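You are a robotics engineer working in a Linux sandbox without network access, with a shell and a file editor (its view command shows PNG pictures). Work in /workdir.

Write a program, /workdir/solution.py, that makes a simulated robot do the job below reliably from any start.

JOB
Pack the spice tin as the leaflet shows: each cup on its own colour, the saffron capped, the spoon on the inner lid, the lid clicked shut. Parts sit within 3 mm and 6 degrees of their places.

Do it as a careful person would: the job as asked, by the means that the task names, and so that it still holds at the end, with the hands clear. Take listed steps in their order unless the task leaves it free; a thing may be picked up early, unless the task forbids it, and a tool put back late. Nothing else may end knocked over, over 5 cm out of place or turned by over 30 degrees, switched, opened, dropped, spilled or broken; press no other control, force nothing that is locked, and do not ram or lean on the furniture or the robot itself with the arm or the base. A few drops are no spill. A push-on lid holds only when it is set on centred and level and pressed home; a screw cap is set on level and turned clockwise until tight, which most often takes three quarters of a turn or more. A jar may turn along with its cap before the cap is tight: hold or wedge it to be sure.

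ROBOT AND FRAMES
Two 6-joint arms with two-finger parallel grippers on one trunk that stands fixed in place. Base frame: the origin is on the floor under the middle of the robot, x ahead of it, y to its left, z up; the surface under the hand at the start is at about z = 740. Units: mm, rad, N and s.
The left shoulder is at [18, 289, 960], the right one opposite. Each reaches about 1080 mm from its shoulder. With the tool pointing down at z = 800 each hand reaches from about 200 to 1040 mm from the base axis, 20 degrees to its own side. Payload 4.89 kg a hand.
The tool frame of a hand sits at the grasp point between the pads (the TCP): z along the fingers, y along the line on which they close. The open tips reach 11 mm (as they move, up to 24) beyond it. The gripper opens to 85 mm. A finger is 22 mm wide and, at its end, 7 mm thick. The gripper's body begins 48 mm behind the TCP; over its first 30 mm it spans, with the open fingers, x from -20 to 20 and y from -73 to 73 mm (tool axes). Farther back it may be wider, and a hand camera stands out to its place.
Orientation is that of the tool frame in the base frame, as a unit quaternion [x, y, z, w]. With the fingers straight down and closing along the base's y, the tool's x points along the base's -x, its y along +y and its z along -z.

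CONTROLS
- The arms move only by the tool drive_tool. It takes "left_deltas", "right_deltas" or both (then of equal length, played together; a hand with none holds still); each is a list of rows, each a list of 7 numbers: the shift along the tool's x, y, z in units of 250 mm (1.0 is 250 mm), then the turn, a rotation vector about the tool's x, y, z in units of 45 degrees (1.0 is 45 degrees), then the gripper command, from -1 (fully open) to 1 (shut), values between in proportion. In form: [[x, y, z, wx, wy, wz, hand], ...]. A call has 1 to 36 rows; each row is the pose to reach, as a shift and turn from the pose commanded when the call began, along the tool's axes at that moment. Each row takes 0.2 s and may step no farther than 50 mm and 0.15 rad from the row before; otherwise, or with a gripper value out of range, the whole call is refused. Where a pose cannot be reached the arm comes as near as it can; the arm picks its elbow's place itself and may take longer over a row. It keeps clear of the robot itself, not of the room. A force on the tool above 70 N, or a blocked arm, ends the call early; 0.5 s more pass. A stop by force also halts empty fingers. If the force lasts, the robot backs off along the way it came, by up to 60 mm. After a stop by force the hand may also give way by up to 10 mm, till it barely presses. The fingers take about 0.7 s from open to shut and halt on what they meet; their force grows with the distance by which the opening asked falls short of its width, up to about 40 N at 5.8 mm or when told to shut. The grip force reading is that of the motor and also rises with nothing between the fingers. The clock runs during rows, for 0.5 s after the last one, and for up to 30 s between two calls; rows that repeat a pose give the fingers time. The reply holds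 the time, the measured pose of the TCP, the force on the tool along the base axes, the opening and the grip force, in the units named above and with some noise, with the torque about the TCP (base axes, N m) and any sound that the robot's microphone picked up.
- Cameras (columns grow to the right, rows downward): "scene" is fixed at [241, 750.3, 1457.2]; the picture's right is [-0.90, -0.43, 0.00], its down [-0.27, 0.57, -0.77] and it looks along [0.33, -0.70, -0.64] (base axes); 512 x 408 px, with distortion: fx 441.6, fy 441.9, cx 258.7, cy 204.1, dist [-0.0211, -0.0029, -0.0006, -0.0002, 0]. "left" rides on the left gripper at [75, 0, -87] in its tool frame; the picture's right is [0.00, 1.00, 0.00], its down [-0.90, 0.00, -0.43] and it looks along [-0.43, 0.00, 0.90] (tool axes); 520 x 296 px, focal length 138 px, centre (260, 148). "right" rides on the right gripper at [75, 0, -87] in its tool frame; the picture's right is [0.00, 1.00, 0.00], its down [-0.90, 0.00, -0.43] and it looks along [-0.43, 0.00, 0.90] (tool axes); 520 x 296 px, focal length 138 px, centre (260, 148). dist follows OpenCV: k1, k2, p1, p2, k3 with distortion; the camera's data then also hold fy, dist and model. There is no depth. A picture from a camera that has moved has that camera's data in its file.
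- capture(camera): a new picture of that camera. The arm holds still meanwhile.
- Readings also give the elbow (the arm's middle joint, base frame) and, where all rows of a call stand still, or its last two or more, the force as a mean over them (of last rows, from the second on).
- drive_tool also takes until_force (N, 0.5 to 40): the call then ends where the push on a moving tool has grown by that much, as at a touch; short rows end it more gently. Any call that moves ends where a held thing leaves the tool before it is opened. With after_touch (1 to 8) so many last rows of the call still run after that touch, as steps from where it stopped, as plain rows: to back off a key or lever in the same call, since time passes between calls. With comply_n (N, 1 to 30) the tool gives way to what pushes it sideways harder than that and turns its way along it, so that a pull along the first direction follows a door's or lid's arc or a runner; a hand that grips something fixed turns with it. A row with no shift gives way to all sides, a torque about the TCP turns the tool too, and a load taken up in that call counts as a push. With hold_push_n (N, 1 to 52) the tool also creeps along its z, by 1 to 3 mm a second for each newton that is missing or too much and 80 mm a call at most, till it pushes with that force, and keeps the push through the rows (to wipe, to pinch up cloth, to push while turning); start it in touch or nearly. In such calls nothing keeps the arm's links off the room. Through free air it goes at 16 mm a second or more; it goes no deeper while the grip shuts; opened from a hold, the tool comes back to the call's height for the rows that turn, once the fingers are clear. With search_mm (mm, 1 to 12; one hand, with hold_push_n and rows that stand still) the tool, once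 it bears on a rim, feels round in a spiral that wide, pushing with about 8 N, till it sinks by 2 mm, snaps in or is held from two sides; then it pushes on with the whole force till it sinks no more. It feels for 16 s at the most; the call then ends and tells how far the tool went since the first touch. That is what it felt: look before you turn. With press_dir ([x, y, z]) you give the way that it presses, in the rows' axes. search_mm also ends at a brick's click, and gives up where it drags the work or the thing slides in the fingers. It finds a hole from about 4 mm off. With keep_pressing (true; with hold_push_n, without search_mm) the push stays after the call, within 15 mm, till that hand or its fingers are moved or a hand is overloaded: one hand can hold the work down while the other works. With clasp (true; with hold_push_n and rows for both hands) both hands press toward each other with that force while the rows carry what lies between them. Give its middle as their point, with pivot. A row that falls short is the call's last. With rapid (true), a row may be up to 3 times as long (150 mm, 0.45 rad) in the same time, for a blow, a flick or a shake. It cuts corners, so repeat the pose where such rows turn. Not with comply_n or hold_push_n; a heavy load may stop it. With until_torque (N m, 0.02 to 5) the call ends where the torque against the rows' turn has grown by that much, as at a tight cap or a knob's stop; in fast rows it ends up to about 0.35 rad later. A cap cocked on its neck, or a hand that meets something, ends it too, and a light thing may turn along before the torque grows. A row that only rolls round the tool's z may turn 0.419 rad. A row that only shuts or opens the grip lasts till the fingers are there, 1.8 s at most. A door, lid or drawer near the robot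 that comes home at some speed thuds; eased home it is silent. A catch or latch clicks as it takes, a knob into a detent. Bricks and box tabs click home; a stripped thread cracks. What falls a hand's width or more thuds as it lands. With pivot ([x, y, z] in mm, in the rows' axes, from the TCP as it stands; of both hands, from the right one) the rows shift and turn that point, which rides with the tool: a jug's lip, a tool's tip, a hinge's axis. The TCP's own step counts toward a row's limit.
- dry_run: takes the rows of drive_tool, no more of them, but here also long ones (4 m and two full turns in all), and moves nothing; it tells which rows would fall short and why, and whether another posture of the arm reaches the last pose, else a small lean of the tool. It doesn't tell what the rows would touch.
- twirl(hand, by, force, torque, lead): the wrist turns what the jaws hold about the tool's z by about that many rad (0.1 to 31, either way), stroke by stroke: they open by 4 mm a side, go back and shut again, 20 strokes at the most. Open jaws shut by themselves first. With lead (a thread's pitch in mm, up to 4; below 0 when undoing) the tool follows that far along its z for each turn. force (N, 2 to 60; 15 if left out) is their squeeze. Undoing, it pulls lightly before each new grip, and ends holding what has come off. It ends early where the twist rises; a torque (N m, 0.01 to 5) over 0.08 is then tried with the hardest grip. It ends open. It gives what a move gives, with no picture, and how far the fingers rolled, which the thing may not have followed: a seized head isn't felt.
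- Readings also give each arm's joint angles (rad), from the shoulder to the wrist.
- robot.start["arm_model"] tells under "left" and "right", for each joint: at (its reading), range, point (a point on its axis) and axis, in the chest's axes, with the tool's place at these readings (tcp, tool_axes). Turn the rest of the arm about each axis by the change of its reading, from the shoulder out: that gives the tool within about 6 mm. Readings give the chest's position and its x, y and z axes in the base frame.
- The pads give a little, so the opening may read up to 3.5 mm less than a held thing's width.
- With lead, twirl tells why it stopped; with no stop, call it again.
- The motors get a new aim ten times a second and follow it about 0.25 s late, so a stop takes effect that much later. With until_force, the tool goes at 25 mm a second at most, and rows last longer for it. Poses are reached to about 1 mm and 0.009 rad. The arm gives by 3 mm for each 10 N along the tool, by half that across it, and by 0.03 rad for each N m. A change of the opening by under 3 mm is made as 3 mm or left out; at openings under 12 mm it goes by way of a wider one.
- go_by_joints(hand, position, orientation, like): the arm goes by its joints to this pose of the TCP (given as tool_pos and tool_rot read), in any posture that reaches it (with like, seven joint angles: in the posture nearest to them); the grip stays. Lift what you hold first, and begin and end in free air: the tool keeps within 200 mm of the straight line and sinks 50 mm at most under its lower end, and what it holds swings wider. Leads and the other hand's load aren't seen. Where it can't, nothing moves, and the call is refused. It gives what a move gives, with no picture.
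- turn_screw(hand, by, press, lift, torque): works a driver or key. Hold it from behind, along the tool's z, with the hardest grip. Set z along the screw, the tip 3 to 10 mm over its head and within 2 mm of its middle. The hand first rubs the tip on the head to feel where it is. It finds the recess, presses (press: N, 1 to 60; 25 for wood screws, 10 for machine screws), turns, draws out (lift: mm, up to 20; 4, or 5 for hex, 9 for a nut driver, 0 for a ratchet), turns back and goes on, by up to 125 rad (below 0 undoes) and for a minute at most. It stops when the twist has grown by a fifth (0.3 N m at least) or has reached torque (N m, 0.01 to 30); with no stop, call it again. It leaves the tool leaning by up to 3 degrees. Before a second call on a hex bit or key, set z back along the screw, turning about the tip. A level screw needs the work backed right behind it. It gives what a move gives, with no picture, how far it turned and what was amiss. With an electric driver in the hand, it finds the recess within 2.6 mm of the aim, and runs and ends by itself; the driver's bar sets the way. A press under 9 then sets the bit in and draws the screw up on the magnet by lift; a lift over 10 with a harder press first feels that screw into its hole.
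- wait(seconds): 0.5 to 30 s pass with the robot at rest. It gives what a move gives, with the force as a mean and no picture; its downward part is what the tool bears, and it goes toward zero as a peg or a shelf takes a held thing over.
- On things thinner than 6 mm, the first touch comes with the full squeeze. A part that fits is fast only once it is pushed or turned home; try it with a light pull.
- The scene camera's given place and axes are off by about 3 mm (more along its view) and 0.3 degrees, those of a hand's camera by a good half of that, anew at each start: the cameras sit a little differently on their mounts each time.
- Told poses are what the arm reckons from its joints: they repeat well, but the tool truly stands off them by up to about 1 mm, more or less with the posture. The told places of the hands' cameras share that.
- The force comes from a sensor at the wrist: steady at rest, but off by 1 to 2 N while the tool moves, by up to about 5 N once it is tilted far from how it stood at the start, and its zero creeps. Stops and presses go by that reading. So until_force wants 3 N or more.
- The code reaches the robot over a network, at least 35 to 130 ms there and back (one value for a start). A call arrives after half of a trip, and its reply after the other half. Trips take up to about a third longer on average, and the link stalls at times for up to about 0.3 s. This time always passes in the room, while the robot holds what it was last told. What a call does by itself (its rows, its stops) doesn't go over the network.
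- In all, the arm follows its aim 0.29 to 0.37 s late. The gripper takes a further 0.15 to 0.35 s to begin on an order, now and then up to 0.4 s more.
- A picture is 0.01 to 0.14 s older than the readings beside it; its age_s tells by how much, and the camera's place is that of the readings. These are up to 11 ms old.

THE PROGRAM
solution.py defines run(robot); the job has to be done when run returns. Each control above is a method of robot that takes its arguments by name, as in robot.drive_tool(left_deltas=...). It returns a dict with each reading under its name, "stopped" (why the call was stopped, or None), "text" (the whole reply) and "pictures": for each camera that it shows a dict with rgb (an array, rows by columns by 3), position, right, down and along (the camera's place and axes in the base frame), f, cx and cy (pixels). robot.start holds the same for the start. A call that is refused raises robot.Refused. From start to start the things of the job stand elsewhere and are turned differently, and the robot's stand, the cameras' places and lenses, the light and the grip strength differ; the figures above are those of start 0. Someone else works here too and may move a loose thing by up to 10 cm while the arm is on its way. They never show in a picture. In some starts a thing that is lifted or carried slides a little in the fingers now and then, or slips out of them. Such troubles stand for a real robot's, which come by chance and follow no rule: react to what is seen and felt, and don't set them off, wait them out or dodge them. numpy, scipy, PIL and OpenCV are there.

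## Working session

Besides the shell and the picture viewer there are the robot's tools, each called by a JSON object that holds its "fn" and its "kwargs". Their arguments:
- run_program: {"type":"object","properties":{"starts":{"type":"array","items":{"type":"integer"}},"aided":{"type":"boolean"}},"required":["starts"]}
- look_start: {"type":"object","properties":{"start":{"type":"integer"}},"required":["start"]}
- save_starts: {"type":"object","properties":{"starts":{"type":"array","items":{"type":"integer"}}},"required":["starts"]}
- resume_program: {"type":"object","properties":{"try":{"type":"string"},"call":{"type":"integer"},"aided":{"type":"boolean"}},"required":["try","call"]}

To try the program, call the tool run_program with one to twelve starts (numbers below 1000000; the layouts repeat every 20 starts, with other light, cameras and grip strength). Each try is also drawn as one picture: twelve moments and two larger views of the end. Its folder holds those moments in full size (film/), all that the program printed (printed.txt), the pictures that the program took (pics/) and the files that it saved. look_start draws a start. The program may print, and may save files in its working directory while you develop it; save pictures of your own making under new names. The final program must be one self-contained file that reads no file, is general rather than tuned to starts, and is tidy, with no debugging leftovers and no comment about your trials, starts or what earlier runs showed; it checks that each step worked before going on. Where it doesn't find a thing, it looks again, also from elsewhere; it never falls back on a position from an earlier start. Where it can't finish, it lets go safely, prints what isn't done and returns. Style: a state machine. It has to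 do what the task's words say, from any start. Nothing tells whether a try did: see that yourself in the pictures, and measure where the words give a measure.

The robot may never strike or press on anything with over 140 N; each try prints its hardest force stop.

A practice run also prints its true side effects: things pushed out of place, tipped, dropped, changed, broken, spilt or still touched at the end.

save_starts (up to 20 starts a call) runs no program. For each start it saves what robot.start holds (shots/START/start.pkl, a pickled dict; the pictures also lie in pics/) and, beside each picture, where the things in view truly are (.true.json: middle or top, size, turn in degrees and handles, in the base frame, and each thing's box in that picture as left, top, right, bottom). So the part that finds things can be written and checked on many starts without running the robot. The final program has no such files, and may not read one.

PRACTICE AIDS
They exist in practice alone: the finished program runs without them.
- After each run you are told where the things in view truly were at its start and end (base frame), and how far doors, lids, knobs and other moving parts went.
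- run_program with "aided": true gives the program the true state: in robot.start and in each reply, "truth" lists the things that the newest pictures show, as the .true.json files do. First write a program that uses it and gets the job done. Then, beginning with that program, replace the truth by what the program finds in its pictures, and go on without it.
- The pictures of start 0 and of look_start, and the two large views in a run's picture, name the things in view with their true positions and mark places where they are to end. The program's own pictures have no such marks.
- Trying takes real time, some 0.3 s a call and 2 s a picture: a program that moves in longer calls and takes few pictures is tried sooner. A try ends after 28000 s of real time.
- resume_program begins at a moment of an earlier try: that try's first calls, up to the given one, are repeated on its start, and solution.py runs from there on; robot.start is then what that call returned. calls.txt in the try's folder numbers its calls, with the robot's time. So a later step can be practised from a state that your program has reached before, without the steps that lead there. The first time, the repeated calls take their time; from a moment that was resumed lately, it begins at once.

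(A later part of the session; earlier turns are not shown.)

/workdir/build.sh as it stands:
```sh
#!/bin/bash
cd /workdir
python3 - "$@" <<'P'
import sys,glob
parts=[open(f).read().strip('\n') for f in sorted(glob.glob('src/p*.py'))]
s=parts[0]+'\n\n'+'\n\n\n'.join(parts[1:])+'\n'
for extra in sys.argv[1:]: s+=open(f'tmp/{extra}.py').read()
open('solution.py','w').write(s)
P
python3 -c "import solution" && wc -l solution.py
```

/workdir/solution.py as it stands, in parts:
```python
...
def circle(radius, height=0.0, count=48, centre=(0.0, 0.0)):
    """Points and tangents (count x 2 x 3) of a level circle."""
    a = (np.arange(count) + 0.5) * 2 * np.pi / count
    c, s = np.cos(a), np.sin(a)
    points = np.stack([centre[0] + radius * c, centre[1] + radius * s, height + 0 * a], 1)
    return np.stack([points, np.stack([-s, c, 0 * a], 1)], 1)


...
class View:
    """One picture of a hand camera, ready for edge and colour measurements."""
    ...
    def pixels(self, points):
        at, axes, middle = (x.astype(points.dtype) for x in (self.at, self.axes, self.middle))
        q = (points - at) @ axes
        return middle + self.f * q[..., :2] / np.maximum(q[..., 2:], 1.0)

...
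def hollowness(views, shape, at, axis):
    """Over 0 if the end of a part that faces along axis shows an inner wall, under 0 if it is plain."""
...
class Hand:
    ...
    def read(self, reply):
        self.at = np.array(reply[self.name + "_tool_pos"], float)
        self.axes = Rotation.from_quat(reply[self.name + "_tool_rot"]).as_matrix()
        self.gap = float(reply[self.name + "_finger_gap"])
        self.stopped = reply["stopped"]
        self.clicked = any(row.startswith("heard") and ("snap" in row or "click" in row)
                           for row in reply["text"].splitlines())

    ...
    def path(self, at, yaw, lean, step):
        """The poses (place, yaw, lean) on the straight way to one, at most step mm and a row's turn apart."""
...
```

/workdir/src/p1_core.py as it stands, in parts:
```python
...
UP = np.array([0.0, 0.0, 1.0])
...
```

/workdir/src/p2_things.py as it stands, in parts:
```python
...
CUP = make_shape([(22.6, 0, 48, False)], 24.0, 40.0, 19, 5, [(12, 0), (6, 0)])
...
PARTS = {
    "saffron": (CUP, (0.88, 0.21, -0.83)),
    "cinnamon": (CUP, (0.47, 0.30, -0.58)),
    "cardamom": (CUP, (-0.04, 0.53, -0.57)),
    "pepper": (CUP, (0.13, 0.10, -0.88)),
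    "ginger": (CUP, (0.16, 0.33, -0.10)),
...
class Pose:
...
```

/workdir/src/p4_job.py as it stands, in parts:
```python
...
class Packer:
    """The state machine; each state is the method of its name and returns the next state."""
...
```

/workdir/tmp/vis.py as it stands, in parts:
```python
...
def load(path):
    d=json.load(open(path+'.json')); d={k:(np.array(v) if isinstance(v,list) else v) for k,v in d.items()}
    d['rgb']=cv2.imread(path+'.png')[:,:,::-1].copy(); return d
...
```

```bash
cd /workdir && sed -n 290,560p src/p4_job.py; cat tmp/topple.py; cat tmp/debug.py
```

```text
        shape = self.shape
        near = [name for name, pose in self.loose.items() if apart(pose.at, guess.at) < 110]
        taken = [(pose.at, PARTS[name][0].radius) for name, pose in self.loose.items() if name not in near]
        found = find_parts(views, near, guess.at, (130, 130), taken + [(self.tin.at, TIN_RADIUS)])
        pose = found.pop(self.name, None)
        self.loose.update(found)
        if pose and self.name not in self.upset:
            pose = fit_part(views, shape, pose)
            if pose.score > 0.28:
                return pose
        self.upset.add(self.name)
        if shape.crown:
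            pose = find_fallen_lid(views, self.name, guess.at)
        else:
            pose = find_fallen(views, self.name, guess.at, self.tin, self.others())
        if pose and pose.tilt < 30:
            pose = fit_part(views, shape, pose, on_wood=not self.astray(pose))
        return pose

    def identify(self, views, pose):
        """Decides on a part that has been measured closely: it is home, it is another cup, or it is to be picked."""
        if self.astray():
            home = self.seen_home(self.name, views) if apart(pose.at, self.goal(self.name).at) < 6 else None
            if home:
                return self.tick_off(home)
        elif self.shape is CUP:
            code = part_colour(views, CUP, pose)
            spice = min((name for name in self.loose if name in SEATS), key=lambda n: colour_misfit(code, n))
            if spice != self.name:
                self.loose[self.name], self.loose[spice] = self.loose[spice], pose
                raise Trouble(f"that cup holds the {spice}")
        if pose.tilt < min(self.shape.lean / 3, 7):
            pose.axis = UP
            if abs(pose.at[2] - BOARD - self.shape.height) < 2 and board_margin(self.board, pose.at) > 5:
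                pose.at[2] = BOARD + self.shape.height
        return State.PICK

    def pick(self):
        hand, shape, pose = self.hand, self.shape, self.loose[self.name]
        way = plan_grip(hand, shape, pose, self.obstacles())
        hand.opening = way.opening
        hand.go(backed_off(way.at, way.yaw, way.lean, hand.aim[2]), way.yaw, way.lean, within=1.0)
        if pose.tilt < MOST_LEAN and not still_there(hand.look(), shape, pose, on_wood=not self.astray()):
            raise Trouble("it has been moved")
        self.upset.add(self.name)
        self.load = self.grasp(hand, way, pose)
        self.clicked.discard(self.name)
        return State.LIFT

    def lift(self):
        """Raises the part; near the board's edge it is first levelled and brought in just off the board."""
        hand, shape, pose, load = self.hand, self.shape, self.loose[self.name], self.load
        if self.astray() or load.grip.hold is not Hold.FROM_TOP:
            hand.go(hand.aim - 12 * hand.axes[:, 2], step=6.0)
        elif not shape.crown and (pose.tilt > 0 or board_margin(self.board, pose.at) < 55):
            low = at_height(middle_of(shape, pose), BOARD + shape.height + 12)
            hand.go(*load.tool_pose(low, hand.yaw), step=10.0)
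            hand.go(hand.aim + self.way_inward(), step=20.0)
        hand.rise(self.free_height() + shape.radius * np.linalg.norm(hand.lean), step=20.0)
        self.check_grip()
        if np.linalg.norm(hand.lean) > 0.03:
            hand.go(lean=np.zeros(3))
        if load.grip.hold is Hold.ACROSS and load.swing > TOO_FAR_OVER:
            return State.HAND_OVER
        tin_unknown = shape.crown and self.astray()
        if tin_unknown or load.grip is not GRIPS[shape][0] or not hand.reaches(self.goal(self.name).at):
            return State.SET_DOWN
        return State.CARRY

    def way_inward(self):
        """The level shift of the held part, through free room, that takes it best away from the edges."""
        hand, obstacles = self.hand, self.obstacles()
        pose = self.load.pose(hand.at, hand.axes)
        options = [(min(board_margin(self.board, pose.at), 55), np.zeros(3))]
        for heading in range(0, 360, 15):
            for length in range(10, 101, 10):
                shift = length * toward(heading)
                there = Pose(pose.at + shift, pose.axis, pose.yaw)
                room = min(obstacles.room_for(self.shape, there),
                           obstacles.room_for_gripper(hand.at + shift, hand.axes, (hand.gap,)))
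                if room < 8:
                    break
                margin = min(board_margin(self.board, there.at), 55)
                options.append((margin - 0.1 * length - 0.5 * max(20 - room, 0), shift))
        return max(options, key=lambda option: option[0])[1]

    def carry(self):
        """Brings the part over its place and checks there how it is held and where the tin is."""
        hand, goal = self.hand, self.goal(self.name)
        at, yaw, _ = self.load.tool_pose(goal.at, self.placing_yaw(goal))
        hand.travel(at_height(at, self.free_height()), yaw, self.free_height(), step=30.0)
        self.check_grip()
        view = hand.look()
        self.load.follow(view)
        if not self.shape.crown:
            self.load.hide_in(view)
            tin = fit_tin([view], self.tin)
            if tin.score > 0.3 and apart(tin.at, self.tin.at) < 3:
                self.tin = tin
            else:
                self.measure_tin()
                goal = self.goal(self.name)
                hand.go(yaw=self.placing_yaw(goal))
        return State.SEAT

    def placing_yaw(self, goal):
        hand, obstacles = self.hand, self.obstacles()
        if self.shape is SPOON:
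            yaw = wrap(goal.yaw - heading_of(tool_axes(0) @ self.load.axes[:, 0]))
            if not hand.can_turn(goal.at, yaw):
                raise Trouble("the wrist cannot turn its handle the right way")
            return yaw
        at, gaps = goal.at + UP * self.load.at[2], (self.load.grip.release,)
        return max(range(-90, 91, 5), key=lambda yaw: (
            min(obstacles.room_for_gripper(at, tool_axes(yaw), gaps), 8) - 0.002 * abs(yaw)))

    def seat(self):
        """Lowers the part by touch, feeling round for its place if it lands on an edge, and lets go."""
        hand, shape, goal = self.hand, self.shape, self.goal(self.name)
        home, yaw, lean = self.load.tool_pose(goal.at, hand.yaw)
        catch = HOME[shape][1]
        hand.go(at_height(home, hand.aim[2]), yaw, lean)
        if hand.feel(home + UP * (catch + 4), 5.0, 4.0):
            self.check_grip()
            raise Trouble("it met something above its place")
        # The pads centre the part between them, so its place is least sure along them.
        shifts = [np.zeros(3)] + [r * toward(yaw + a) for r, count in ((1.5, 6), (3.0, 6), (4.5, 2))
                                  for a in (0, 180, 60, 240, 120, 300)[:count]]
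        for shift in shifts:
            hand.go(home + shift + UP * (catch + 4), within=0.5)
            hand.feel(home + shift - UP * 5, 1.0 if shape is LID else 2.0, 3.5)
            self.check_grip()
            if hand.at[2] - home[2] < catch / 2:
                break
            hand.go(at_height(hand.aim, home[2] + catch + 4))
        else:
            raise Trouble("it does not go into its place")
        if shape in (CAP, LID):
            self.press_home()
        self.let_go(goal)
        return State.VERIFY

    def press_home(self):
        for force in (14, 22, 32, 45):
            self.hand.press(force)
            if self.hand.clicked:
                self.clicked.add(self.name)
                return
        raise Trouble("it does not click shut")

    def verify(self):
        """Checks by sight that the part is in its place."""
        views = self.hand.look_around(self.hand.aim, self.hand.aim[2])
        if self.shape is not LID:
            tin = fit_tin(views, self.tin)
            if tin.score > 0.3:
                self.tin = tin
        pose = self.seen_home(self.name, views)
        if pose is None:
            raise Trouble("it does not sit in its place")
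        return self.tick_off(pose)

    def hand_over(self):
        """Rights a part that is held on its side or upside down: the other hand takes it from its top."""
        giver, load, grip = self.hand, self.load, GRIPS[self.shape][0]
        taker = next(hand for hand in self.hands if hand is not giver)
        # Both hands lean by as much, in a plane that runs aslant, since that keeps their wrists bent.
        heading, half = -50.0 * giver.side, np.radians(load.swing / 2)
        meeting = np.array([560.0, 0.0, TIN_TOP + 200 * np.sin(half)])
        yaw = wrap(heading + 180 * (load.axes[0, 2] > 0.3))
        giver.travel(meeting, yaw, self.free_height(), step=30.0)
        giver.go(lean=toward(heading - 90) * half)
        self.check_grip()
        pose = load.pose(giver.at, giver.axes)
        yaw, lean = min((yaw_and_lean(pose.axes @ about_z(spin)) for spin in grip.spins),
                        key=lambda way: 900 * abs(tool_axes(*way)[:, 1] @ giver.axes[:, 1]) + abs(way[0]))
        way = Approach(grip, pose.at + pose.axes @ (grip.along, 0, grip.heights[0]), yaw, lean, grip.openings[0])
        try:
            taker.opening = way.opening
            taker.go(way.at + 110 * pose.axis, yaw, lean)
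            taker.go(way.at + 40 * pose.axis, within=1.0)
            self.hand, self.load = taker, self.grasp(taker, way, pose, comply_n=8)
        finally:
            free, opening = (giver, load.grip.openings[0]) if self.hand is taker else (taker, way.opening)
            free.set_opening(opening)
            free.go(free.aim - 110 * free.axes[:, 2], step=20.0)
            self.park(free)
        self.check_grip()
        if self.shape is CUP and shows_foot(taker.look(), self.load.pose(taker.at, taker.axes)):
            self.load.swap_ends()
            self.failures[self.name] += 1
            return State.HAND_OVER
        return State.SET_DOWN

    def set_down(self):
        """Stands the held part on a free spot of the board, where both hands reach it if there is one."""
        hand, shape, load, obstacles = self.hand, self.shape, self.load, self.obstacles()
        hand.rise(self.free_height(), step=20.0)
        self.failures[self.name] += 1

        def merit(spot):
            room = obstacles.room_for(CUP if shape is SPOON else shape, Pose(spot, UP))
            shared = all(apart(spot, other.base) < REACH - 40 for other in self.hands)
            return (hand.reaches(spot), min(room, 8), min(board_margin(self.board, spot), 45), shared,
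                    min(room, 50) - 0.02 * apart(spot, hand.aim))

        def room_at(way):
            axes = tool_axes(way.yaw, way.lean)
            room = min(obstacles.room_for(shape, load.pose(way.at, axes)),
                       obstacles.room_for_gripper(way.at, axes, (way.opening,)), 8)
            return room - 0.002 * abs(way.yaw - hand.yaw)

        spots = sorted((self.board.at + self.board.axes @ (x, y, 0)
                        for x in range(-150, 121, 10) for y in range(-400, 401, 10)), key=merit, reverse=True)
        ways = [load.way_down(spot, yaw) for spot in spots[:30] for yaw in range(-120, 121, 30)]
        way = first_feasible(hand, sorted(ways, key=room_at, reverse=True))
        if way is None:
            raise Trouble("the arm cannot set it down")
        hand.travel(at_height(way.at, self.free_height()), way.yaw, self.free_height(), step=30.0)
        hand.go(lean=way.lean)
        hand.feel(way.at - UP * 15, 3.0, 4.0)
        self.check_grip()
        held = load.pose(hand.at, hand.axes)
        self.let_go(Pose(at_height(middle_of(shape, held), BOARD + shape.height), UP, held.yaw))
        return State.CHOOSE

    def recover(self):
        """Frees the hand, and chooses how to go on."""
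        hand = self.hand
        hand.set_opening(hand.opening)
        if self.holding():
            return State.SET_DOWN
        if self.load:
            # It has fallen, from where it was held.
            held = self.load.pose(hand.at, hand.axes)
            self.loose[self.name], self.load = Pose(at_height(held.at, min(held.at[2], TIN_TOP + 54)), UP), None
        hand.set_opening(max(hand.opening, min(hand.gap + 8, WIDE)))
        if hand.aim[2] < self.free_height():
            hand.withdraw(self.free_height())
        hand.set_opening(WIDE)
        if self.tin is None:
            return State.FIND_TIN
        return State.CHOOSE if self.name in self.loose else State.SURVEY

    def finish(self):
        """Lets go of what is still held, once it stands on something, and takes the hands away."""
        if self.holding():
            self.hand.feel(at_height(self.hand.aim, TABLE), 3.0, 4.0)
            self.let_go(self.load.pose(self.hand.at, self.hand.axes))
        elif self.hand.aim[2] < self.free_height():
            self.hand.set_opening(min(self.hand.gap + 8, WIDE))
            self.hand.withdraw(self.free_height())
        for hand in self.hands:
            self.park(hand)
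        return State.END


def run(robot):
    Packer(robot).run()

# ---- practice fixture: lets small parts go once over the tin's rim, then the real recovery runs
_rng = [None]; _dropped = set()
_carry = Packer.carry
_WHICH = globals().get('_WHICH', ('saffron', 'cap', 'cinnamon', 'pepper', 'sugar', 'spoon'))
def _carry2(self):
    if self.name in _dropped or self.name not in _WHICH: return _carry(self)
    _dropped.add(self.name)
    if _rng[0] is None: _rng[0] = np.random.default_rng(int(abs(self.hands[0].mount[0]) * 1e6))
    rng, hand, sh = _rng[0], self.hand, self.shape
    if sh is CUP: r = rng.uniform(70, 97) if rng.random() < 0.55 else rng.uniform(103, 114)
    elif sh is CAP: r = rng.uniform(60, 120)
    else: r = rng.uniform(98, 118)
    a = heading_of(self.loose[self.name].at - self.tin.at) + rng.uniform(-30, 30)
    at = at_height(self.tin.at + r * toward(a), self.free_height())
    hand.travel(hand.within_reach(at), hand.yaw * 0.8, self.free_height(), step=30.0)
    hand.set_opening(WIDE); hand.set_opening(0.0)
    print('    DROP r %.0f' % r, hand.at)
    raise Trouble('let go for practice')
Packer.carry = _carry2


# ================================================================== DEBUG (not part of the final program)
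import pickle as _pk, time as _tm
np.set_printoptions(precision=1, suppress=True, linewidth=200)
_T = {}; _LOG = []; _P = [None]
_NAME = {'cap': 'small cup lid', 'spoon': 'spice spoon', 'inner lid': 'flat inner lid', 'lid': 'spice tin lid', 'tin': 'spice tin'}
def _true(name):
    t = _T.get(_NAME.get(name, name + ' cup'))
    if t is None: return None
    c = np.array(t['centre'], float)
    if name == 'spoon': c = c - 20 * toward(t['yaw'])
    return c, t['tilt'], t['yaw'], t['foot_top_z']
def _ts(name):
    t = _true(name)
    return '' if t is None else 'TRUE %s tilt %s yaw %s z %s' % t
def _look(self):
    r = self.robot.capture(camera=self.name)
    for t in r.get('truth') or []: _T[t['name']] = t
    p = _P[0]
    _LOG.append(dict(state=_ST[0], name=p.name, hand=self.name, pic=r['pictures'][self.name], gap=self.gap, mount=self.mount, truth=dict(_T),
                     tin=None if p.tin is None else (p.tin.at, p.tin.yaw), load=None if p.load is None else (p.load.at, p.load.axes),
                     loose={n: (q.at, q.axis, q.yaw) for n, q in p.loose.items()}, packed=dict(p.packed), upset=p.name in p.upset, at=self.at, axes=self.axes))
    return View(r['pictures'][self.name], self.gap, self.mount)
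Hand.look = _look
_read = Hand.read
_N = [0]; _ST = ['']
def _read2(self, reply):
    _read(self, reply); _N[0] += 1; self.heard = [r for r in reply['text'].splitlines() if r.startswith('heard')]
    self.f = np.array(reply[self.name + '_ft_force']); self.tq = np.array(reply[self.name + '_wrist_torque']); self.t = reply['t']
    if self.stopped or self.heard: print('    ! call %d' % (_N[0] + len(_LOG) - 2), self.at, 'F', self.f, 'Tq', (self.tq * 1000).round(), 'gap', self.gap, 't', self.t, (self.stopped or '')[:70].replace('the force on the tool changed by as much as was asked', 'touch'), self.heard)
Hand.read = _read2
_press = Hand.press
def _press2(self, *a, **k):
    r = _press(self, *a, **k); print('    press', a, self.at, 'F', self.f, 'Tq', (self.tq * 1000).round()); return r
Hand.press = _press2
def _fmt(p): return '%s tilt %.1f yaw %.1f sc %.2f' % (p.at, p.tilt, p.yaw, p.score)
_fo = Load.follow
def _fo2(self, view):
    a, b = self.at.copy(), self.axes.copy(); _fo(self, view); p = _P[0]
    if np.abs(a - self.at).max() > 0: print('    slide', self.at - a, np.degrees(Rotation.from_matrix(self.axes @ b.T).as_rotvec()), 'expect', self.pose(p.hand.at, p.hand.axes).at, _ts(p.name))
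Load.follow = _fo2
_pg = plan_grip
def plan_grip(*a):
    w = _pg(*a); print('    grip %s w %.0f at %s yaw %.0f lean %s open %.0f' % (w.grip.hold.name, w.grip.width, w.at - a[2].at, w.yaw, np.degrees(w.lean), w.opening)); return w
_fl = find_fallen_lid
def find_fallen_lid(*a):
    p = _fl(*a); print('    fallen lid pic', len(_LOG) - 3, p and _fmt(p), _ts(a[1])); return p
_cg = Hand.could_approach
def _cg2(self, *a):
    r = _cg(self, *a); print('    could_go', a[0], round(a[1]), np.degrees(a[2]), r); return r
Hand.could_approach = _cg2
_ff = find_fallen
def find_fallen(*a):
    p = _ff(*a); print('    fallen pic', len(_LOG) - len(a[0]), p and (middle_of(PARTS[a[1]][0], p), 'tilt %.0f sc %.2f' % (p.tilt, p.score)), _ts(a[1])); return p
_ft = fit_tin
def fit_tin(views, tin, *a):
    r = _ft(views, tin, *a)
    if r.score < 0.5 or apart(r.at, tin.at) > 1.5: print('    tin(%d)' % len(views), _fmt(r), 'd', (r.at - tin.at)[:2], _ts('tin')[:32])
    return r
_fp = fit_part
def fit_part(views, shape, pose, **k):
    r = _fp(views, shape, pose, **k)
    if _ST[0] in ('pick', 'verify'): print('    fit', _fmt(r), 'd', r.at - pose.at, _ts(_P[0].name))
    return r
_gr = Packer.grasp
def _gr2(self, hand, way, pose, **o):
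    try: return _gr(self, hand, way, pose, **o)
    finally:
        if o: print('    taker', hand.at - way.at, 'yaw %.0f' % hand.yaw, np.degrees(hand.lean), 'F', hand.f, 'gap', hand.gap)
Packer.grasp = _gr2
def _wrap(n):
    f = getattr(Packer, n)
    def g(self):
        _P[0] = self; _ST[0] = n; t0 = _tm.process_time()
        if n == 'locate': print('== %s (%s) call %d t=%.0f pic %d' % (self.name, self.hand.name, _N[0] + len(_LOG) - 2, max(h.t for h in self.hands), len(_LOG)))
        if n == 'lift': print('    lift call %d t=%.1f' % (_N[0] + len(_LOG) - 2, self.hand.t))
        if n in ('set_down', 'hand_over'): print('    %s call %d swing %.0f' % (n, _N[0] + len(_LOG) - 2, self.load.swing))
        r = f(self)
        if n == 'find_tin': print('tin', _fmt(self.tin), _ts('tin'), [h.mount[:3] for h in self.hands])
        if n == 'survey': print('survey', {k: '%s %.2f' % (v.at, v.score) for k, v in self.loose.items()})
        if n == 'locate' and r is State.PICK: print('    located', _fmt(self.loose[self.name]), _ts(self.name))
        return r
    setattr(Packer, n, g)
for _n in ('find_tin', 'survey', 'choose', 'locate', 'pick', 'lift', 'hand_over', 'set_down', 'carry', 'seat', 'verify', 'recover', 'finish'): _wrap(_n)
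def run(robot):
    import sys, io
    out = sys.stdout; f = open('debug.txt', 'w')
    class Tee:
        def write(s, x):
            f.write(x); f.flush()
            s.buf = getattr(s, 'buf', '') + x
            while '\n' in s.buf:
                l, s.buf = s.buf.split('\n', 1)
                if not l.startswith(('    ', '==', 'tin ', 'survey')): out.write(l + '\n')
        def flush(s): out.flush()
    sys.stdout = Tee()
    try:
        Packer(robot).run()
    finally:
        sys.stdout = out; f.close()
        _pk.dump(_LOG, open('log.pkl', 'wb'))
```

```bash
cd /workdir && cat > tmp/turn.py <<'E'

# ---- practice fixture: pretends that the tin has been shifted and turned at the spoon's and the lid's turn
_done = set()
_c0 = Packer.carry
def _c1(self):
    if self.name == 'spoon' and 'spoon' not in _done:
        _done.add('spoon'); y = self.tin.yaw
        self.tin = Pose(self.tin.at + (22, -18, 0), UP, y + 17)
        r = _c0(self); print('LABEL with spoon: yaw before %.1f now %.1f' % (y, self.tin.yaw)); return r
    return _c0(self)
Packer.carry = _c1
_h0 = Packer.choose
def _h1(self):
    if len(self.packed) == 10 and 'lid' not in _done:
        _done.add('lid'); y = self.tin.yaw
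        self.tin = Pose(self.tin.at + (-20, 25, 0), UP, y - 14)
        r = _h0(self); print('LABEL for lid: yaw before %.1f now %.1f' % (y, self.tin.yaw)); return r
    return _h0(self)
Packer.choose = _h1
E
./build.sh debug turn; cat tmp/judge.py | head -60
```

```text
1878 solution.py
"""aided runs: true offsets of every part from its place, when it was last seen"""
import sys,pickle,glob,numpy as np
SH={"cardamom": 0, "cinnamon": 60, "sugar": 120, "turmeric": 180, "ginger": 240, "pepper": 300}
N={'cap': 'small cup lid', 'spoon': 'spice spoon', 'inner lid': 'flat inner lid', 'lid': 'spice tin lid'}
tw=lambda a:np.array([np.cos(np.radians(a)),np.sin(np.radians(a))])
for d in sorted(sum([glob.glob('runs/%s*'%r) for r in sys.argv[1:]],[])):
    L=pickle.load(open(d+'/log.pkl','rb')); out=[]; worst=0
    def last(name):
        ls=[l for l in L if l['name']==name and l['state'] in('verify','locate')]
        return ls[-1]['truth'] if ls else None
    T=last('sugar'); zs=set()
    if not T: print(d,'incomplete'); continue
    tin=np.array(T['spice tin']['centre'][:2]); y=T['spice tin']['yaw']+90
    for n in ['saffron',*SH]:
        t=T[n+' cup']; g=tin+(63.5*tw(SH[n]+y) if n in SH else 0); worst=max(worst,np.hypot(*(t['centre'][:2]-g))); zs.add((t['centre'][2],t['tilt']))
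    c=T['small cup lid']; out.append('cups %.1f z/tilt %s cap %.1f z %s'%(worst,sorted(zs),np.hypot(*(c['centre'][:2]-tin)),c['centre'][2]))
    T=last('spoon')
    if T:
        tin=np.array(T['spice tin']['centre'][:2]); y=T['spice tin']['yaw']; i=T['flat inner lid']; s=T['spice spoon']
        out.append('inner %.1f z %s spoon %.1f z %s yaw %+.0f tilt %s'%(np.hypot(*(i['centre'][:2]-tin)),i['centre'][2],np.hypot(*(s['centre'][:2]-20*tw(y)-tin)),s['centre'][2],(s['yaw']-y+180)%360-180,s['tilt']))
    T=last('lid')
    if T: l=T['spice tin lid']; out.append('lid z %s tilt %s tinyaw %s'%(l['centre'][2],l['tilt'],y))
    print(d[5:],*out)
```

{"fn": "run_program", "kwargs": {"starts": [129,104,117], "aided": true}}

```text
start 129: the program ran to its end; ended at 853 s after 473 calls; force stops 0; side effects: none; picture: runs/024_start129/film.png
truly, at the start (base frame, mm): turmeric cup middle [372.0, -81.0, 770.0], turned -98.0 degrees; ginger cup middle [368.0, 279.0, 770.0], turned -129.0 degrees; pepper cup middle [354.0, 0.0, 770.0], turned -111.0 degrees; cardamom cup middle [369.0, 530.0, 768.0], turned -117.0 degrees; cinnamon cup middle [392.0, -253.0, 770.0], turned 32.0 degrees; sugar cup middle [670.0, 230.0, 770.0], turned -83.0 degrees; saffron cup middle [423.0, 441.0, 770.0], turned -15.0 degrees; flat inner lid middle [602.0, -241.0, 758.0], turned -149.0 degrees; spice spoon middle [399.0, 139.0, 760.0], turned -99.0 degrees; small cup lid middle [670.0, -10.0, 756.0], turned 90.0 degrees; spice tin lid middle [597.0, 438.0, 779.0], turned 73.0 degrees; spice tin middle [540.0, 110.0, 779.0], turned -90.0 degrees; spice board middle [535.0, 110.0, 745.0], turned -90.0 degrees; spice tin leaflet middle [879.0, 192.0, 873.0], turned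 -87.0 degrees
truly, at the end (base frame, mm): spice tin lid middle [540.0, 110.0, 825.0], turned 69.0 degrees; wiper cage middle [570.0, -700.0, 775.0], turned -90.0 degrees; juice cup middle [515.0, -830.0, 780.0], turned -90.0 degrees
saffron: it has slipped from the fingers
LABEL with spoon: yaw before -0.0 now 1.0
LABEL for lid: yaw before 1.0 now -1.0
The tin is packed and shut.

start 104: the program ran to its end; ended at 876 s after 503 calls; force stops 0; side effects: none; picture: runs/024_start104/film.png
truly, at the start (base frame, mm): turmeric cup middle [380.0, -194.0, 770.0], turned -24.0 degrees; ginger cup middle [401.0, 463.0, 770.0], turned -143.0 degrees; pepper cup middle [354.0, 17.0, 770.0], turned -106.0 degrees; cardamom cup middle [359.0, 373.0, 770.0], turned -147.0 degrees; cinnamon cup middle [477.0, -230.0, 770.0], turned 44.0 degrees; sugar cup middle [670.0, 180.0, 770.0], turned -83.0 degrees; saffron cup middle [334.0, 95.0, 766.0], turned -33.0 degrees; flat inner lid middle [631.0, -276.0, 758.0], turned 95.0 degrees; spice spoon middle [375.0, -44.0, 760.0], turned 177.0 degrees; small cup lid middle [670.0, -60.0, 756.0], turned 90.0 degrees; spice tin lid middle [593.0, 412.0, 779.0], turned 35.0 degrees; spice tin middle [540.0, 60.0, 779.0], turned -90.0 degrees; spice board middle [535.0, 60.0, 745.0], turned -90.0 degrees; spice tin leaflet middle [863.0, 98.0, 873.0], turned -94.0 degrees
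truly, at the end (base frame, mm): spice tin lid middle [540.0, 60.0, 825.0], turned 32.0 degrees; wiper cage middle [570.0, -750.0, 775.0], turned -90.0 degrees
turmeric: the right hand was stopped: stopped in row 5 (right hand): the held thing left the tool; the commanded pose is now the measured one
LABEL with spoon: yaw before 0.1 now 1.1
LABEL for lid: yaw before 1.1 now 0.1
The tin is packed and shut.

start 117: the program ran to its end; ended at 817 s after 480 calls; force stops 0; side effects: none; picture: runs/024_start117/film.png
truly, at the start (base frame, mm): turmeric cup middle [385.0, -139.0, 766.0], turned 107.0 degrees; ginger cup middle [465.0, 235.0, 770.0], turned -95.0 degrees; pepper cup middle [439.0, -39.0, 770.0], turned 83.0 degrees; cardamom cup middle [444.0, 351.0, 770.0], turned 97.0 degrees; cinnamon cup middle [451.0, -308.0, 770.0], turned -176.0 degrees; sugar cup middle [720.0, 180.0, 770.0], turned -83.0 degrees; saffron cup middle [431.0, 485.0, 766.0], turned 16.0 degrees; flat inner lid middle [627.0, -260.0, 758.0], turned -45.0 degrees; spice spoon middle [428.0, 158.0, 760.0], turned 84.0 degrees; small cup lid middle [720.0, -60.0, 756.0], turned 90.0 degrees; spice tin lid middle [662.0, 368.0, 779.0], turned 1.0 degrees; spice tin middle [590.0, 60.0, 779.0], turned -90.0 degrees; spice board middle [585.0, 60.0, 745.0], turned -90.0 degrees; spice tin leaflet middle [893.0, 33.0, 873.0], turned -90.0 degrees
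truly, at the end (base frame, mm): spice tin lid middle [590.0, 60.0, 825.0], turned -1.0 degrees; wiper cage middle [620.0, -750.0, 775.0], turned -90.0 degrees
LABEL with spoon: yaw before -0.2 now 1.8
LABEL for lid: yaw before 1.8 now -0.2
The tin is packed and shut.
```

```bash
cd /workdir && python3 tmp/judge.py 024; ./build.sh debug topple
```

```text
024_start104 cups 1.6 z/tilt [(774.0, 0)] cap 1.4 z 790.0 inner 1.0 z 808.0 spoon 2.2 z 813.0 yaw +0 tilt 0 lid z 825.0 tilt 0 tinyaw -90.0
024_start117 cups 2.0 z/tilt [(774.0, 0)] cap 1.0 z 790.0 inner 1.0 z 808.0 spoon 2.2 z 813.0 yaw +2 tilt 0 lid z 825.0 tilt 0 tinyaw -90.0
024_start129 cups 1.0 z/tilt [(774.0, 0)] cap 1.0 z 790.0 inner 1.4 z 808.0 spoon 1.0 z 813.0 yaw +1 tilt 0 lid z 825.0 tilt 0 tinyaw -90.0
1879 solution.py
```

View /workdir/runs/024_start117/film.png

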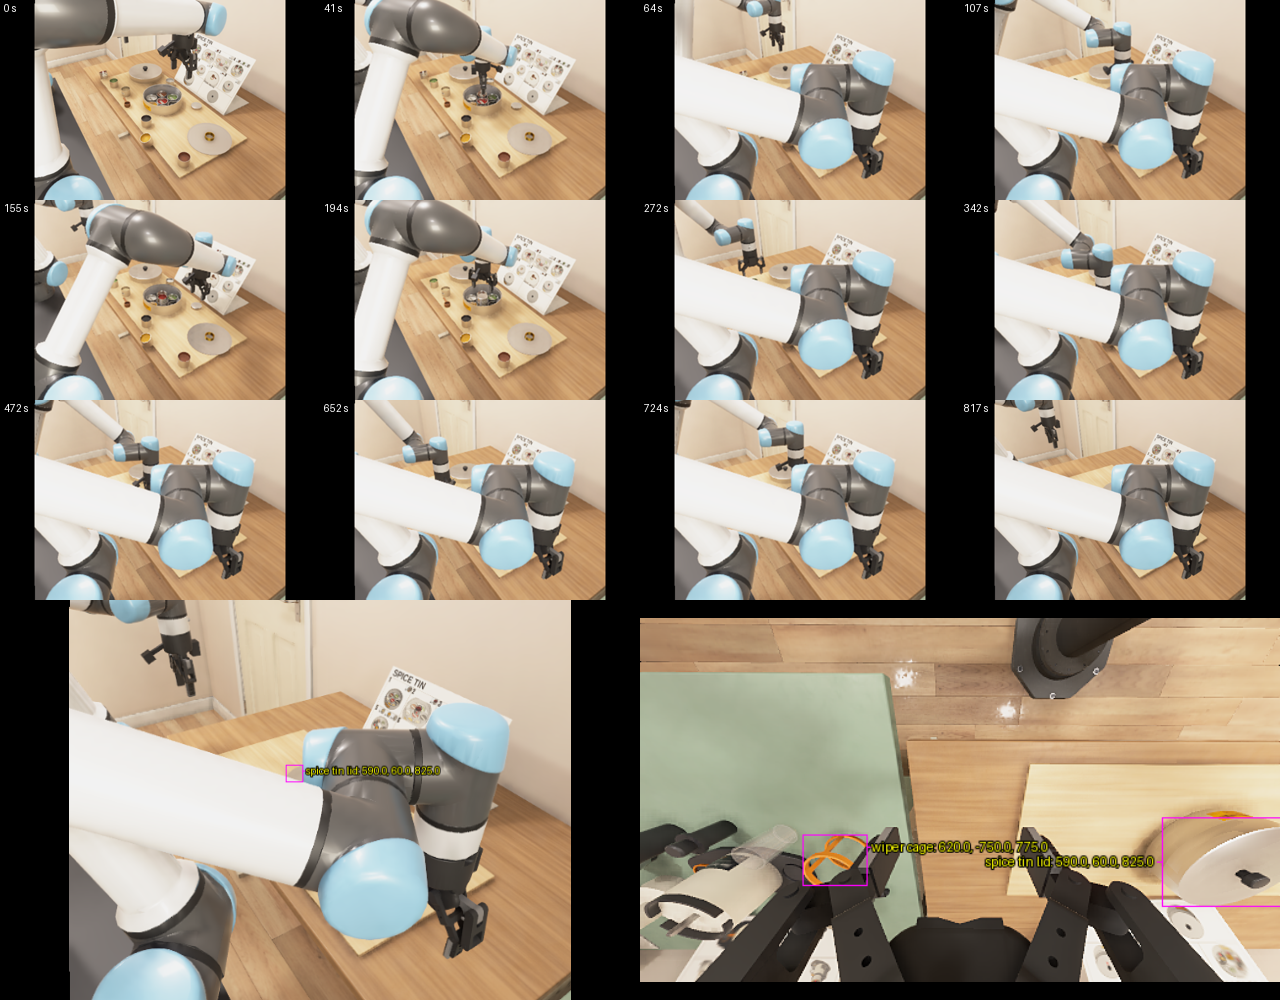

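```bash
cd /workdir && cat > tmp/flip.py <<'E'

# ---- practice fixture: takes a lying cup's foot for its top
_f0 = find_fallen
def find_fallen(*a):
    p = _f0(*a)
    if p and PARTS[a[1]][0] is CUP and 70 < p.tilt < 110:
        print('FLIPPED', a[1])
        return Pose(p.at - p.axis * CUP.height, -p.axis, p.yaw, p.score)
    return p
E
cat > tmp/which.py <<'E'

_WHICH = ('saffron', 'cinnamon', 'pepper')
E
./build.sh debug which topple flip
```

```text
1890 solution.py
```

{"fn": "run_program", "kwargs": {"starts": [101,113,122], "aided": true}}

```text
start 101: the program ran to its end; ended at 1101 s after 608 calls; force stops 0; side effects: none; picture: runs/025_start101/film.png
truly, at the start (base frame, mm): turmeric cup middle [529.0, -397.0, 770.0], turned 140.0 degrees; ginger cup middle [537.0, 155.0, 770.0], turned -27.0 degrees; pepper cup middle [590.0, -156.0, 770.0], turned -134.0 degrees; cardamom cup middle [574.0, 396.0, 770.0], turned -176.0 degrees; cinnamon cup middle [534.0, -279.0, 770.0], turned 171.0 degrees; sugar cup middle [629.0, 161.0, 770.0], turned -7.0 degrees; saffron cup middle [482.0, 378.0, 766.0], turned 24.0 degrees; flat inner lid middle [747.0, -345.0, 758.0], turned 163.0 degrees; spice spoon middle [519.0, -3.0, 760.0], turned 104.0 degrees; small cup lid middle [820.0, -110.0, 756.0], turned 90.0 degrees; spice tin lid middle [782.0, 388.0, 778.0], turned 120.0 degrees; spice tin middle [690.0, 10.0, 779.0], turned -90.0 degrees; spice board middle [685.0, 10.0, 745.0], turned -90.0 degrees
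truly, at the end (base frame, mm): spice tin lid middle [690.0, 10.0, 825.0], turned 129.0 degrees
saffron: the left hand was stopped: stopped in row 5 (left hand): the held thing left the tool; the commanded pose is now the measured one
cinnamon: let go for practice
FLIPPED cinnamon
FLIPPED cinnamon
pepper: let go for practice
FLIPPED pepper
FLIPPED pepper
The tin is packed and shut.

start 113: the program ran to its end; ended at 1368 s after 714 calls; force stops 0; side effects: none; picture: runs/025_start113/film.png
truly, at the start (base frame, mm): turmeric cup middle [332.0, -233.0, 766.0], turned 19.0 degrees; ginger cup middle [363.0, 178.0, 770.0], turned 45.0 degrees; pepper cup middle [450.0, -233.0, 770.0], turned -171.0 degrees; cardamom cup middle [358.0, 355.0, 770.0], turned 105.0 degrees; cinnamon cup middle [362.0, -36.0, 770.0], turned -133.0 degrees; sugar cup middle [670.0, 130.0, 770.0], turned -83.0 degrees; saffron cup middle [367.0, 274.0, 770.0], turned -161.0 degrees; flat inner lid middle [598.0, -294.0, 758.0], turned -90.0 degrees; spice spoon middle [385.0, 85.0, 760.0], turned 48.0 degrees; small cup lid middle [670.0, -110.0, 756.0], turned 90.0 degrees; spice tin lid middle [590.0, 295.0, 779.0], turned 90.0 degrees; spice tin middle [540.0, 10.0, 779.0], turned -90.0 degrees; spice board middle [535.0, 10.0, 745.0], turned -90.0 degrees; spice tin leaflet middle [869.0, 73.0, 873.0], turned -86.0 degrees
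truly, at the end (base frame, mm): spice tin lid middle [540.0, 10.0, 825.0], turned 88.0 degrees; wiper cage middle [570.0, -800.0, 775.0], turned -90.0 degrees
saffron: let go for practice
FLIPPED saffron
FLIPPED saffron
cinnamon: let go for practice
FLIPPED cinnamon
FLIPPED cinnamon
pepper: let go for practice
FLIPPED pepper
FLIPPED pepper
The tin is packed and shut.

start 122: the program ran to its end; ended at 1323 s after 690 calls; force stops 0; side effects: none; picture: runs/025_start122/film.png
truly, at the start (base frame, mm): turmeric cup middle [536.0, -174.0, 770.0], turned 104.0 degrees; ginger cup middle [530.0, 150.0, 770.0], turned -108.0 degrees; pepper cup middle [502.0, -74.0, 770.0], turned -26.0 degrees; cardamom cup middle [525.0, 410.0, 770.0], turned -171.0 degrees; cinnamon cup middle [541.0, -274.0, 770.0], turned -51.0 degrees; sugar cup middle [820.0, 180.0, 770.0], turned -83.0 degrees; saffron cup middle [526.0, 272.0, 770.0], turned -94.0 degrees; flat inner lid middle [748.0, -287.0, 758.0], turned -58.0 degrees; spice spoon middle [540.0, 10.0, 760.0], turned -171.0 degrees; small cup lid middle [820.0, -60.0, 756.0], turned 90.0 degrees; spice tin lid middle [777.0, 438.0, 779.0], turned 54.0 degrees; spice tin middle [690.0, 60.0, 779.0], turned -90.0 degrees; spice board middle [685.0, 60.0, 745.0], turned -90.0 degrees
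truly, at the end (base frame, mm): spice tin lid middle [690.0, 60.0, 825.0], turned 75.0 degrees
saffron: let go for practice
FLIPPED saffron
FLIPPED saffron
cinnamon: let go for practice
FLIPPED cinnamon
FLIPPED cinnamon
pepper: let go for practice
FLIPPED pepper
FLIPPED pepper
The tin is packed and shut.
```

```bash
cd /workdir && python3 tmp/judge.py 025; grep -hE "hand_over|set_down|taker|FLIP|heard|thud|practice" runs/025_start113/debug.txt | cut -c1-170 | head -50
```

```text
025_start101 cups 2.1 z/tilt [(774.0, 0)] cap 1.4 z 790.0 inner 1.4 z 808.0 spoon 1.4 z 813.0 yaw +0 tilt 0 lid z 825.0 tilt 0 tinyaw -90.0
025_start113 cups 2.1 z/tilt [(774.0, 0)] cap 1.0 z 790.0 inner 0.0 z 808.0 spoon 1.4 z 813.0 yaw +0 tilt 0 lid z 825.0 tilt 0 tinyaw -90.0
025_start122 cups 2.0 z/tilt [(774.0, 0)] cap 1.4 z 790.0 inner 2.0 z 808.0 spoon 2.2 z 813.0 yaw +0 tilt 0 lid z 825.0 tilt 0 tinyaw -90.0
saffron: let go for practice
FLIPPED saffron
FLIPPED saffron
    hand_over call 88 swing 90
    taker [ 0.1 -0.5 -0.6] yaw 40 [34.7 29.   0. ] F [ 0.  -1.3  0.3] gap 48.0
    hand_over call 101 swing 180
    taker [-0.1  0.1 -0.6] yaw -40 [-68.8  58.    0. ] F [ 0.4 -0.3 -0.6] gap 48.0
    set_down call 113 swing 0
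    ! call 184 [540.4  10.6 806. ] F [-1.2 -2.7 15.2] Tq [-120.   70.   30.] gap 54.5 t 370.6  ['heard: snap']
cinnamon: let go for practice
FLIPPED cinnamon
FLIPPED cinnamon
    hand_over call 243 swing 88
    taker [-0.3 -0.2 -0.4] yaw 40 [33.9 28.1  0. ] F [ 0.1 -1.6 -0.3] gap 47.5
    set_down call 257 swing 0
pepper: let go for practice
FLIPPED pepper
FLIPPED pepper
    hand_over call 387 swing 90
    taker [ 0.2  0.6 -0.1] yaw -40 [-34.2  28.9   0. ] F [-1.2 -0.4  0.2] gap 48.0
    set_down call 401 swing 0
    set_down call 502 swing 18
    ! call 693 [541.3  10.6 858.3] F [-2.   2.1 19.6] Tq [230.  90.  30.] gap 29.5 t 1344.0  ['heard: snap']
```

```bash
cd /workdir && awk '/cinnamon: let go/,/== cardamom/' runs/025_start113/debug.txt | cut -c1-220 | head -50; for s in 101 122; do grep -hE "hand_over|set_down|FLIP|practice" runs/025_start$s/debug.txt | cut -c1-170; done
```

```text
cinnamon: let go for practice
== cinnamon (left) call 219 t=435 pic 62
    fallen pic 62 (array([477.6,  10.7, 783.2]), 'tilt 94 sc 0.58') TRUE [476.   9. 783.] tilt 89 yaw -88.0 z [753.0, 814.0]
FLIPPED cinnamon
    fallen pic 66 (array([477.4,  10.7, 783.1]), 'tilt 92 sc 0.60') TRUE [476.   9. 783.] tilt 89 yaw -88.0 z [753.0, 814.0]
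FLIPPED cinnamon
    located [497.3  12.4 783.9] tilt 87.9 yaw 0.0 sc 0.60 TRUE [476.   9. 783.] tilt 89 yaw -88.0 z [753.0, 814.0]
    could_go [477.5   9.4 798.1] 5 [5.1 0.5 0. ] True
    grip ACROSS w 48 at [-19.8  -3.   14.2] yaw 5 lean [5.1 0.5 0. ] open 68
    lift call 240 t=488.3
    hand_over call 243 swing 88
    taker [-0.3 -0.2 -0.4] yaw 40 [33.9 28.1  0. ] F [ 0.1 -1.6 -0.3] gap 47.5
    set_down call 257 swing 0
    ! call 260 [ 655.2 -120.3  792.9] F [-1.2  0.   1.3] Tq [ -20. -180.   40.] gap 47.5 t 528.9 stopped in row 27 (right hand): the force on the tool changed by as mu []
== cinnamon (right) call 269 t=545 pic 76
    fallen pic 76 (array([ 655.9, -120.4,  770. ]), 'tilt 0 sc 0.70') TRUE [ 656. -120.  770.] tilt 0 yaw 132.0 z [750.0, 790.0]
    located [ 655.6 -120.1  790. ] tilt 0.0 yaw 0.0 sc 0.95 TRUE [ 656. -120.  770.] tilt 0 yaw 132.0 z [750.0, 790.0]
    grip FROM_TOP w 48 at [0.  0.  1.3] yaw 0 lean [0. 0. 0.] open 68
    lift call 284 t=577.4
    ! call 291 [572.   66.6 795.1] F [-0.1  0.4  0.1] Tq [-80. -40.  40.] gap 47.5 t 590.7 stopped in row 12 (right hand): the force on the tool changed by as mu []
    fit [572.   66.6 794. ] tilt 0.7 yaw -90.2 sc 0.85 d [ 0.2  1.3 -0. ] TRUE [572.  67. 774.] tilt 0 yaw -168.0 z [754.0, 794.0]
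== cardamom (left) call 302 t=611 pic 86
cinnamon: let go for practice
FLIPPED cinnamon
FLIPPED cinnamon
    hand_over call 188 swing 84
    set_down call 202 swing 0
pepper: let go for practice
FLIPPED pepper
FLIPPED pepper
    hand_over call 329 swing 90
    set_down call 343 swing 0
saffron: let go for practice
FLIPPED saffron
FLIPPED saffron
    hand_over call 89 swing 90
    set_down call 101 swing 0
cinnamon: let go for practice
FLIPPED cinnamon
FLIPPED cinnamon
    hand_over call 241 swing 90
    hand_over call 255 swing 180
    set_down call 269 swing 0
pepper: let go for practice
FLIPPED pepper
FLIPPED pepper
    hand_over call 394 swing 88
    hand_over call 407 swing 180
    set_down call 420 swing 0
```

```bash
cd /workdir && ./build.sh && cat > tmp/t_ends.py <<'E'
import sys,pickle,glob,re,numpy as np,cv2
sys.path.insert(0,'.')
from solution import *
np.set_printoptions(precision=2,suppress=True,linewidth=200)
rows=[]
for d in sorted(glob.glob('runs/025_*')):
    L=pickle.load(open(d+'/log.pkl','rb')); txt=open(d+'/debug.txt').read()
    for m in re.finditer(r'fallen pic (\d+) .*\nFLIPPED (\w+)\n    located',txt):
        i,name=int(m[1]),m[2]; ls=L[i:i+4]
        views=[View(l['pic'],l['gap'],l['mount']) for l in ls]
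        at,axis,_=L[i+4]['loose'][name] if L[i+4]['state']=='pick' else None
        mid=at-axis*20
        ends=[Pose(mid+w*20,w) for w in (axis,-axis)]
        print(d,name,'flipped end',hollowness(views,CUP,ends[0].at,ends[0].axis),'orig end',hollowness(views,CUP,ends[1].at,ends[1].axis))
        tiles=[]
        for v in views:
            uv=v.pixels(mid[None])[0]; im=v.rgb.astype(np.uint8); M=np.array([[3,0,150-3*uv[0]],[0,3,110-3*uv[1]]],float)
            t=cv2.warpAffine(im,M,(300,220),flags=cv2.INTER_CUBIC)
            p=v.pixels(ends[0].at[None])[0]; cv2.circle(t,(int(150+3*(p[0]-uv[0])),int(110+3*(p[1]-uv[1]))),3,(0,255,0),-1)
            tiles.append(t)
        rows.append(np.hstack(tiles))
cv2.imwrite('tmp/ends.png',np.vstack(rows[:5])[...,::-1])
E
python3 tmp/t_ends.py
```

```text
1757 solution.py
runs/025_start101 cinnamon flipped end 0.03463737130136732 orig end 0.5414503490303155
runs/025_start101 pepper flipped end -0.06958571331225395 orig end 0.37916711067862185
runs/025_start113 saffron flipped end -0.2134264413339842 orig end 0.12395344618397083
runs/025_start113 cinnamon flipped end -0.173970867139909 orig end 0.6331822450761553
runs/025_start113 pepper flipped end -0.16606431160028332 orig end -0.16423700785233464
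runs/025_start122 saffron flipped end -0.05634574171476569 orig end 0.3965739325085004
runs/025_start122 cinnamon flipped end 0.04220790826962902 orig end 0.058124582681304326
runs/025_start122 pepper flipped end -0.13975130110494452 orig end -0.07767716125589477
```

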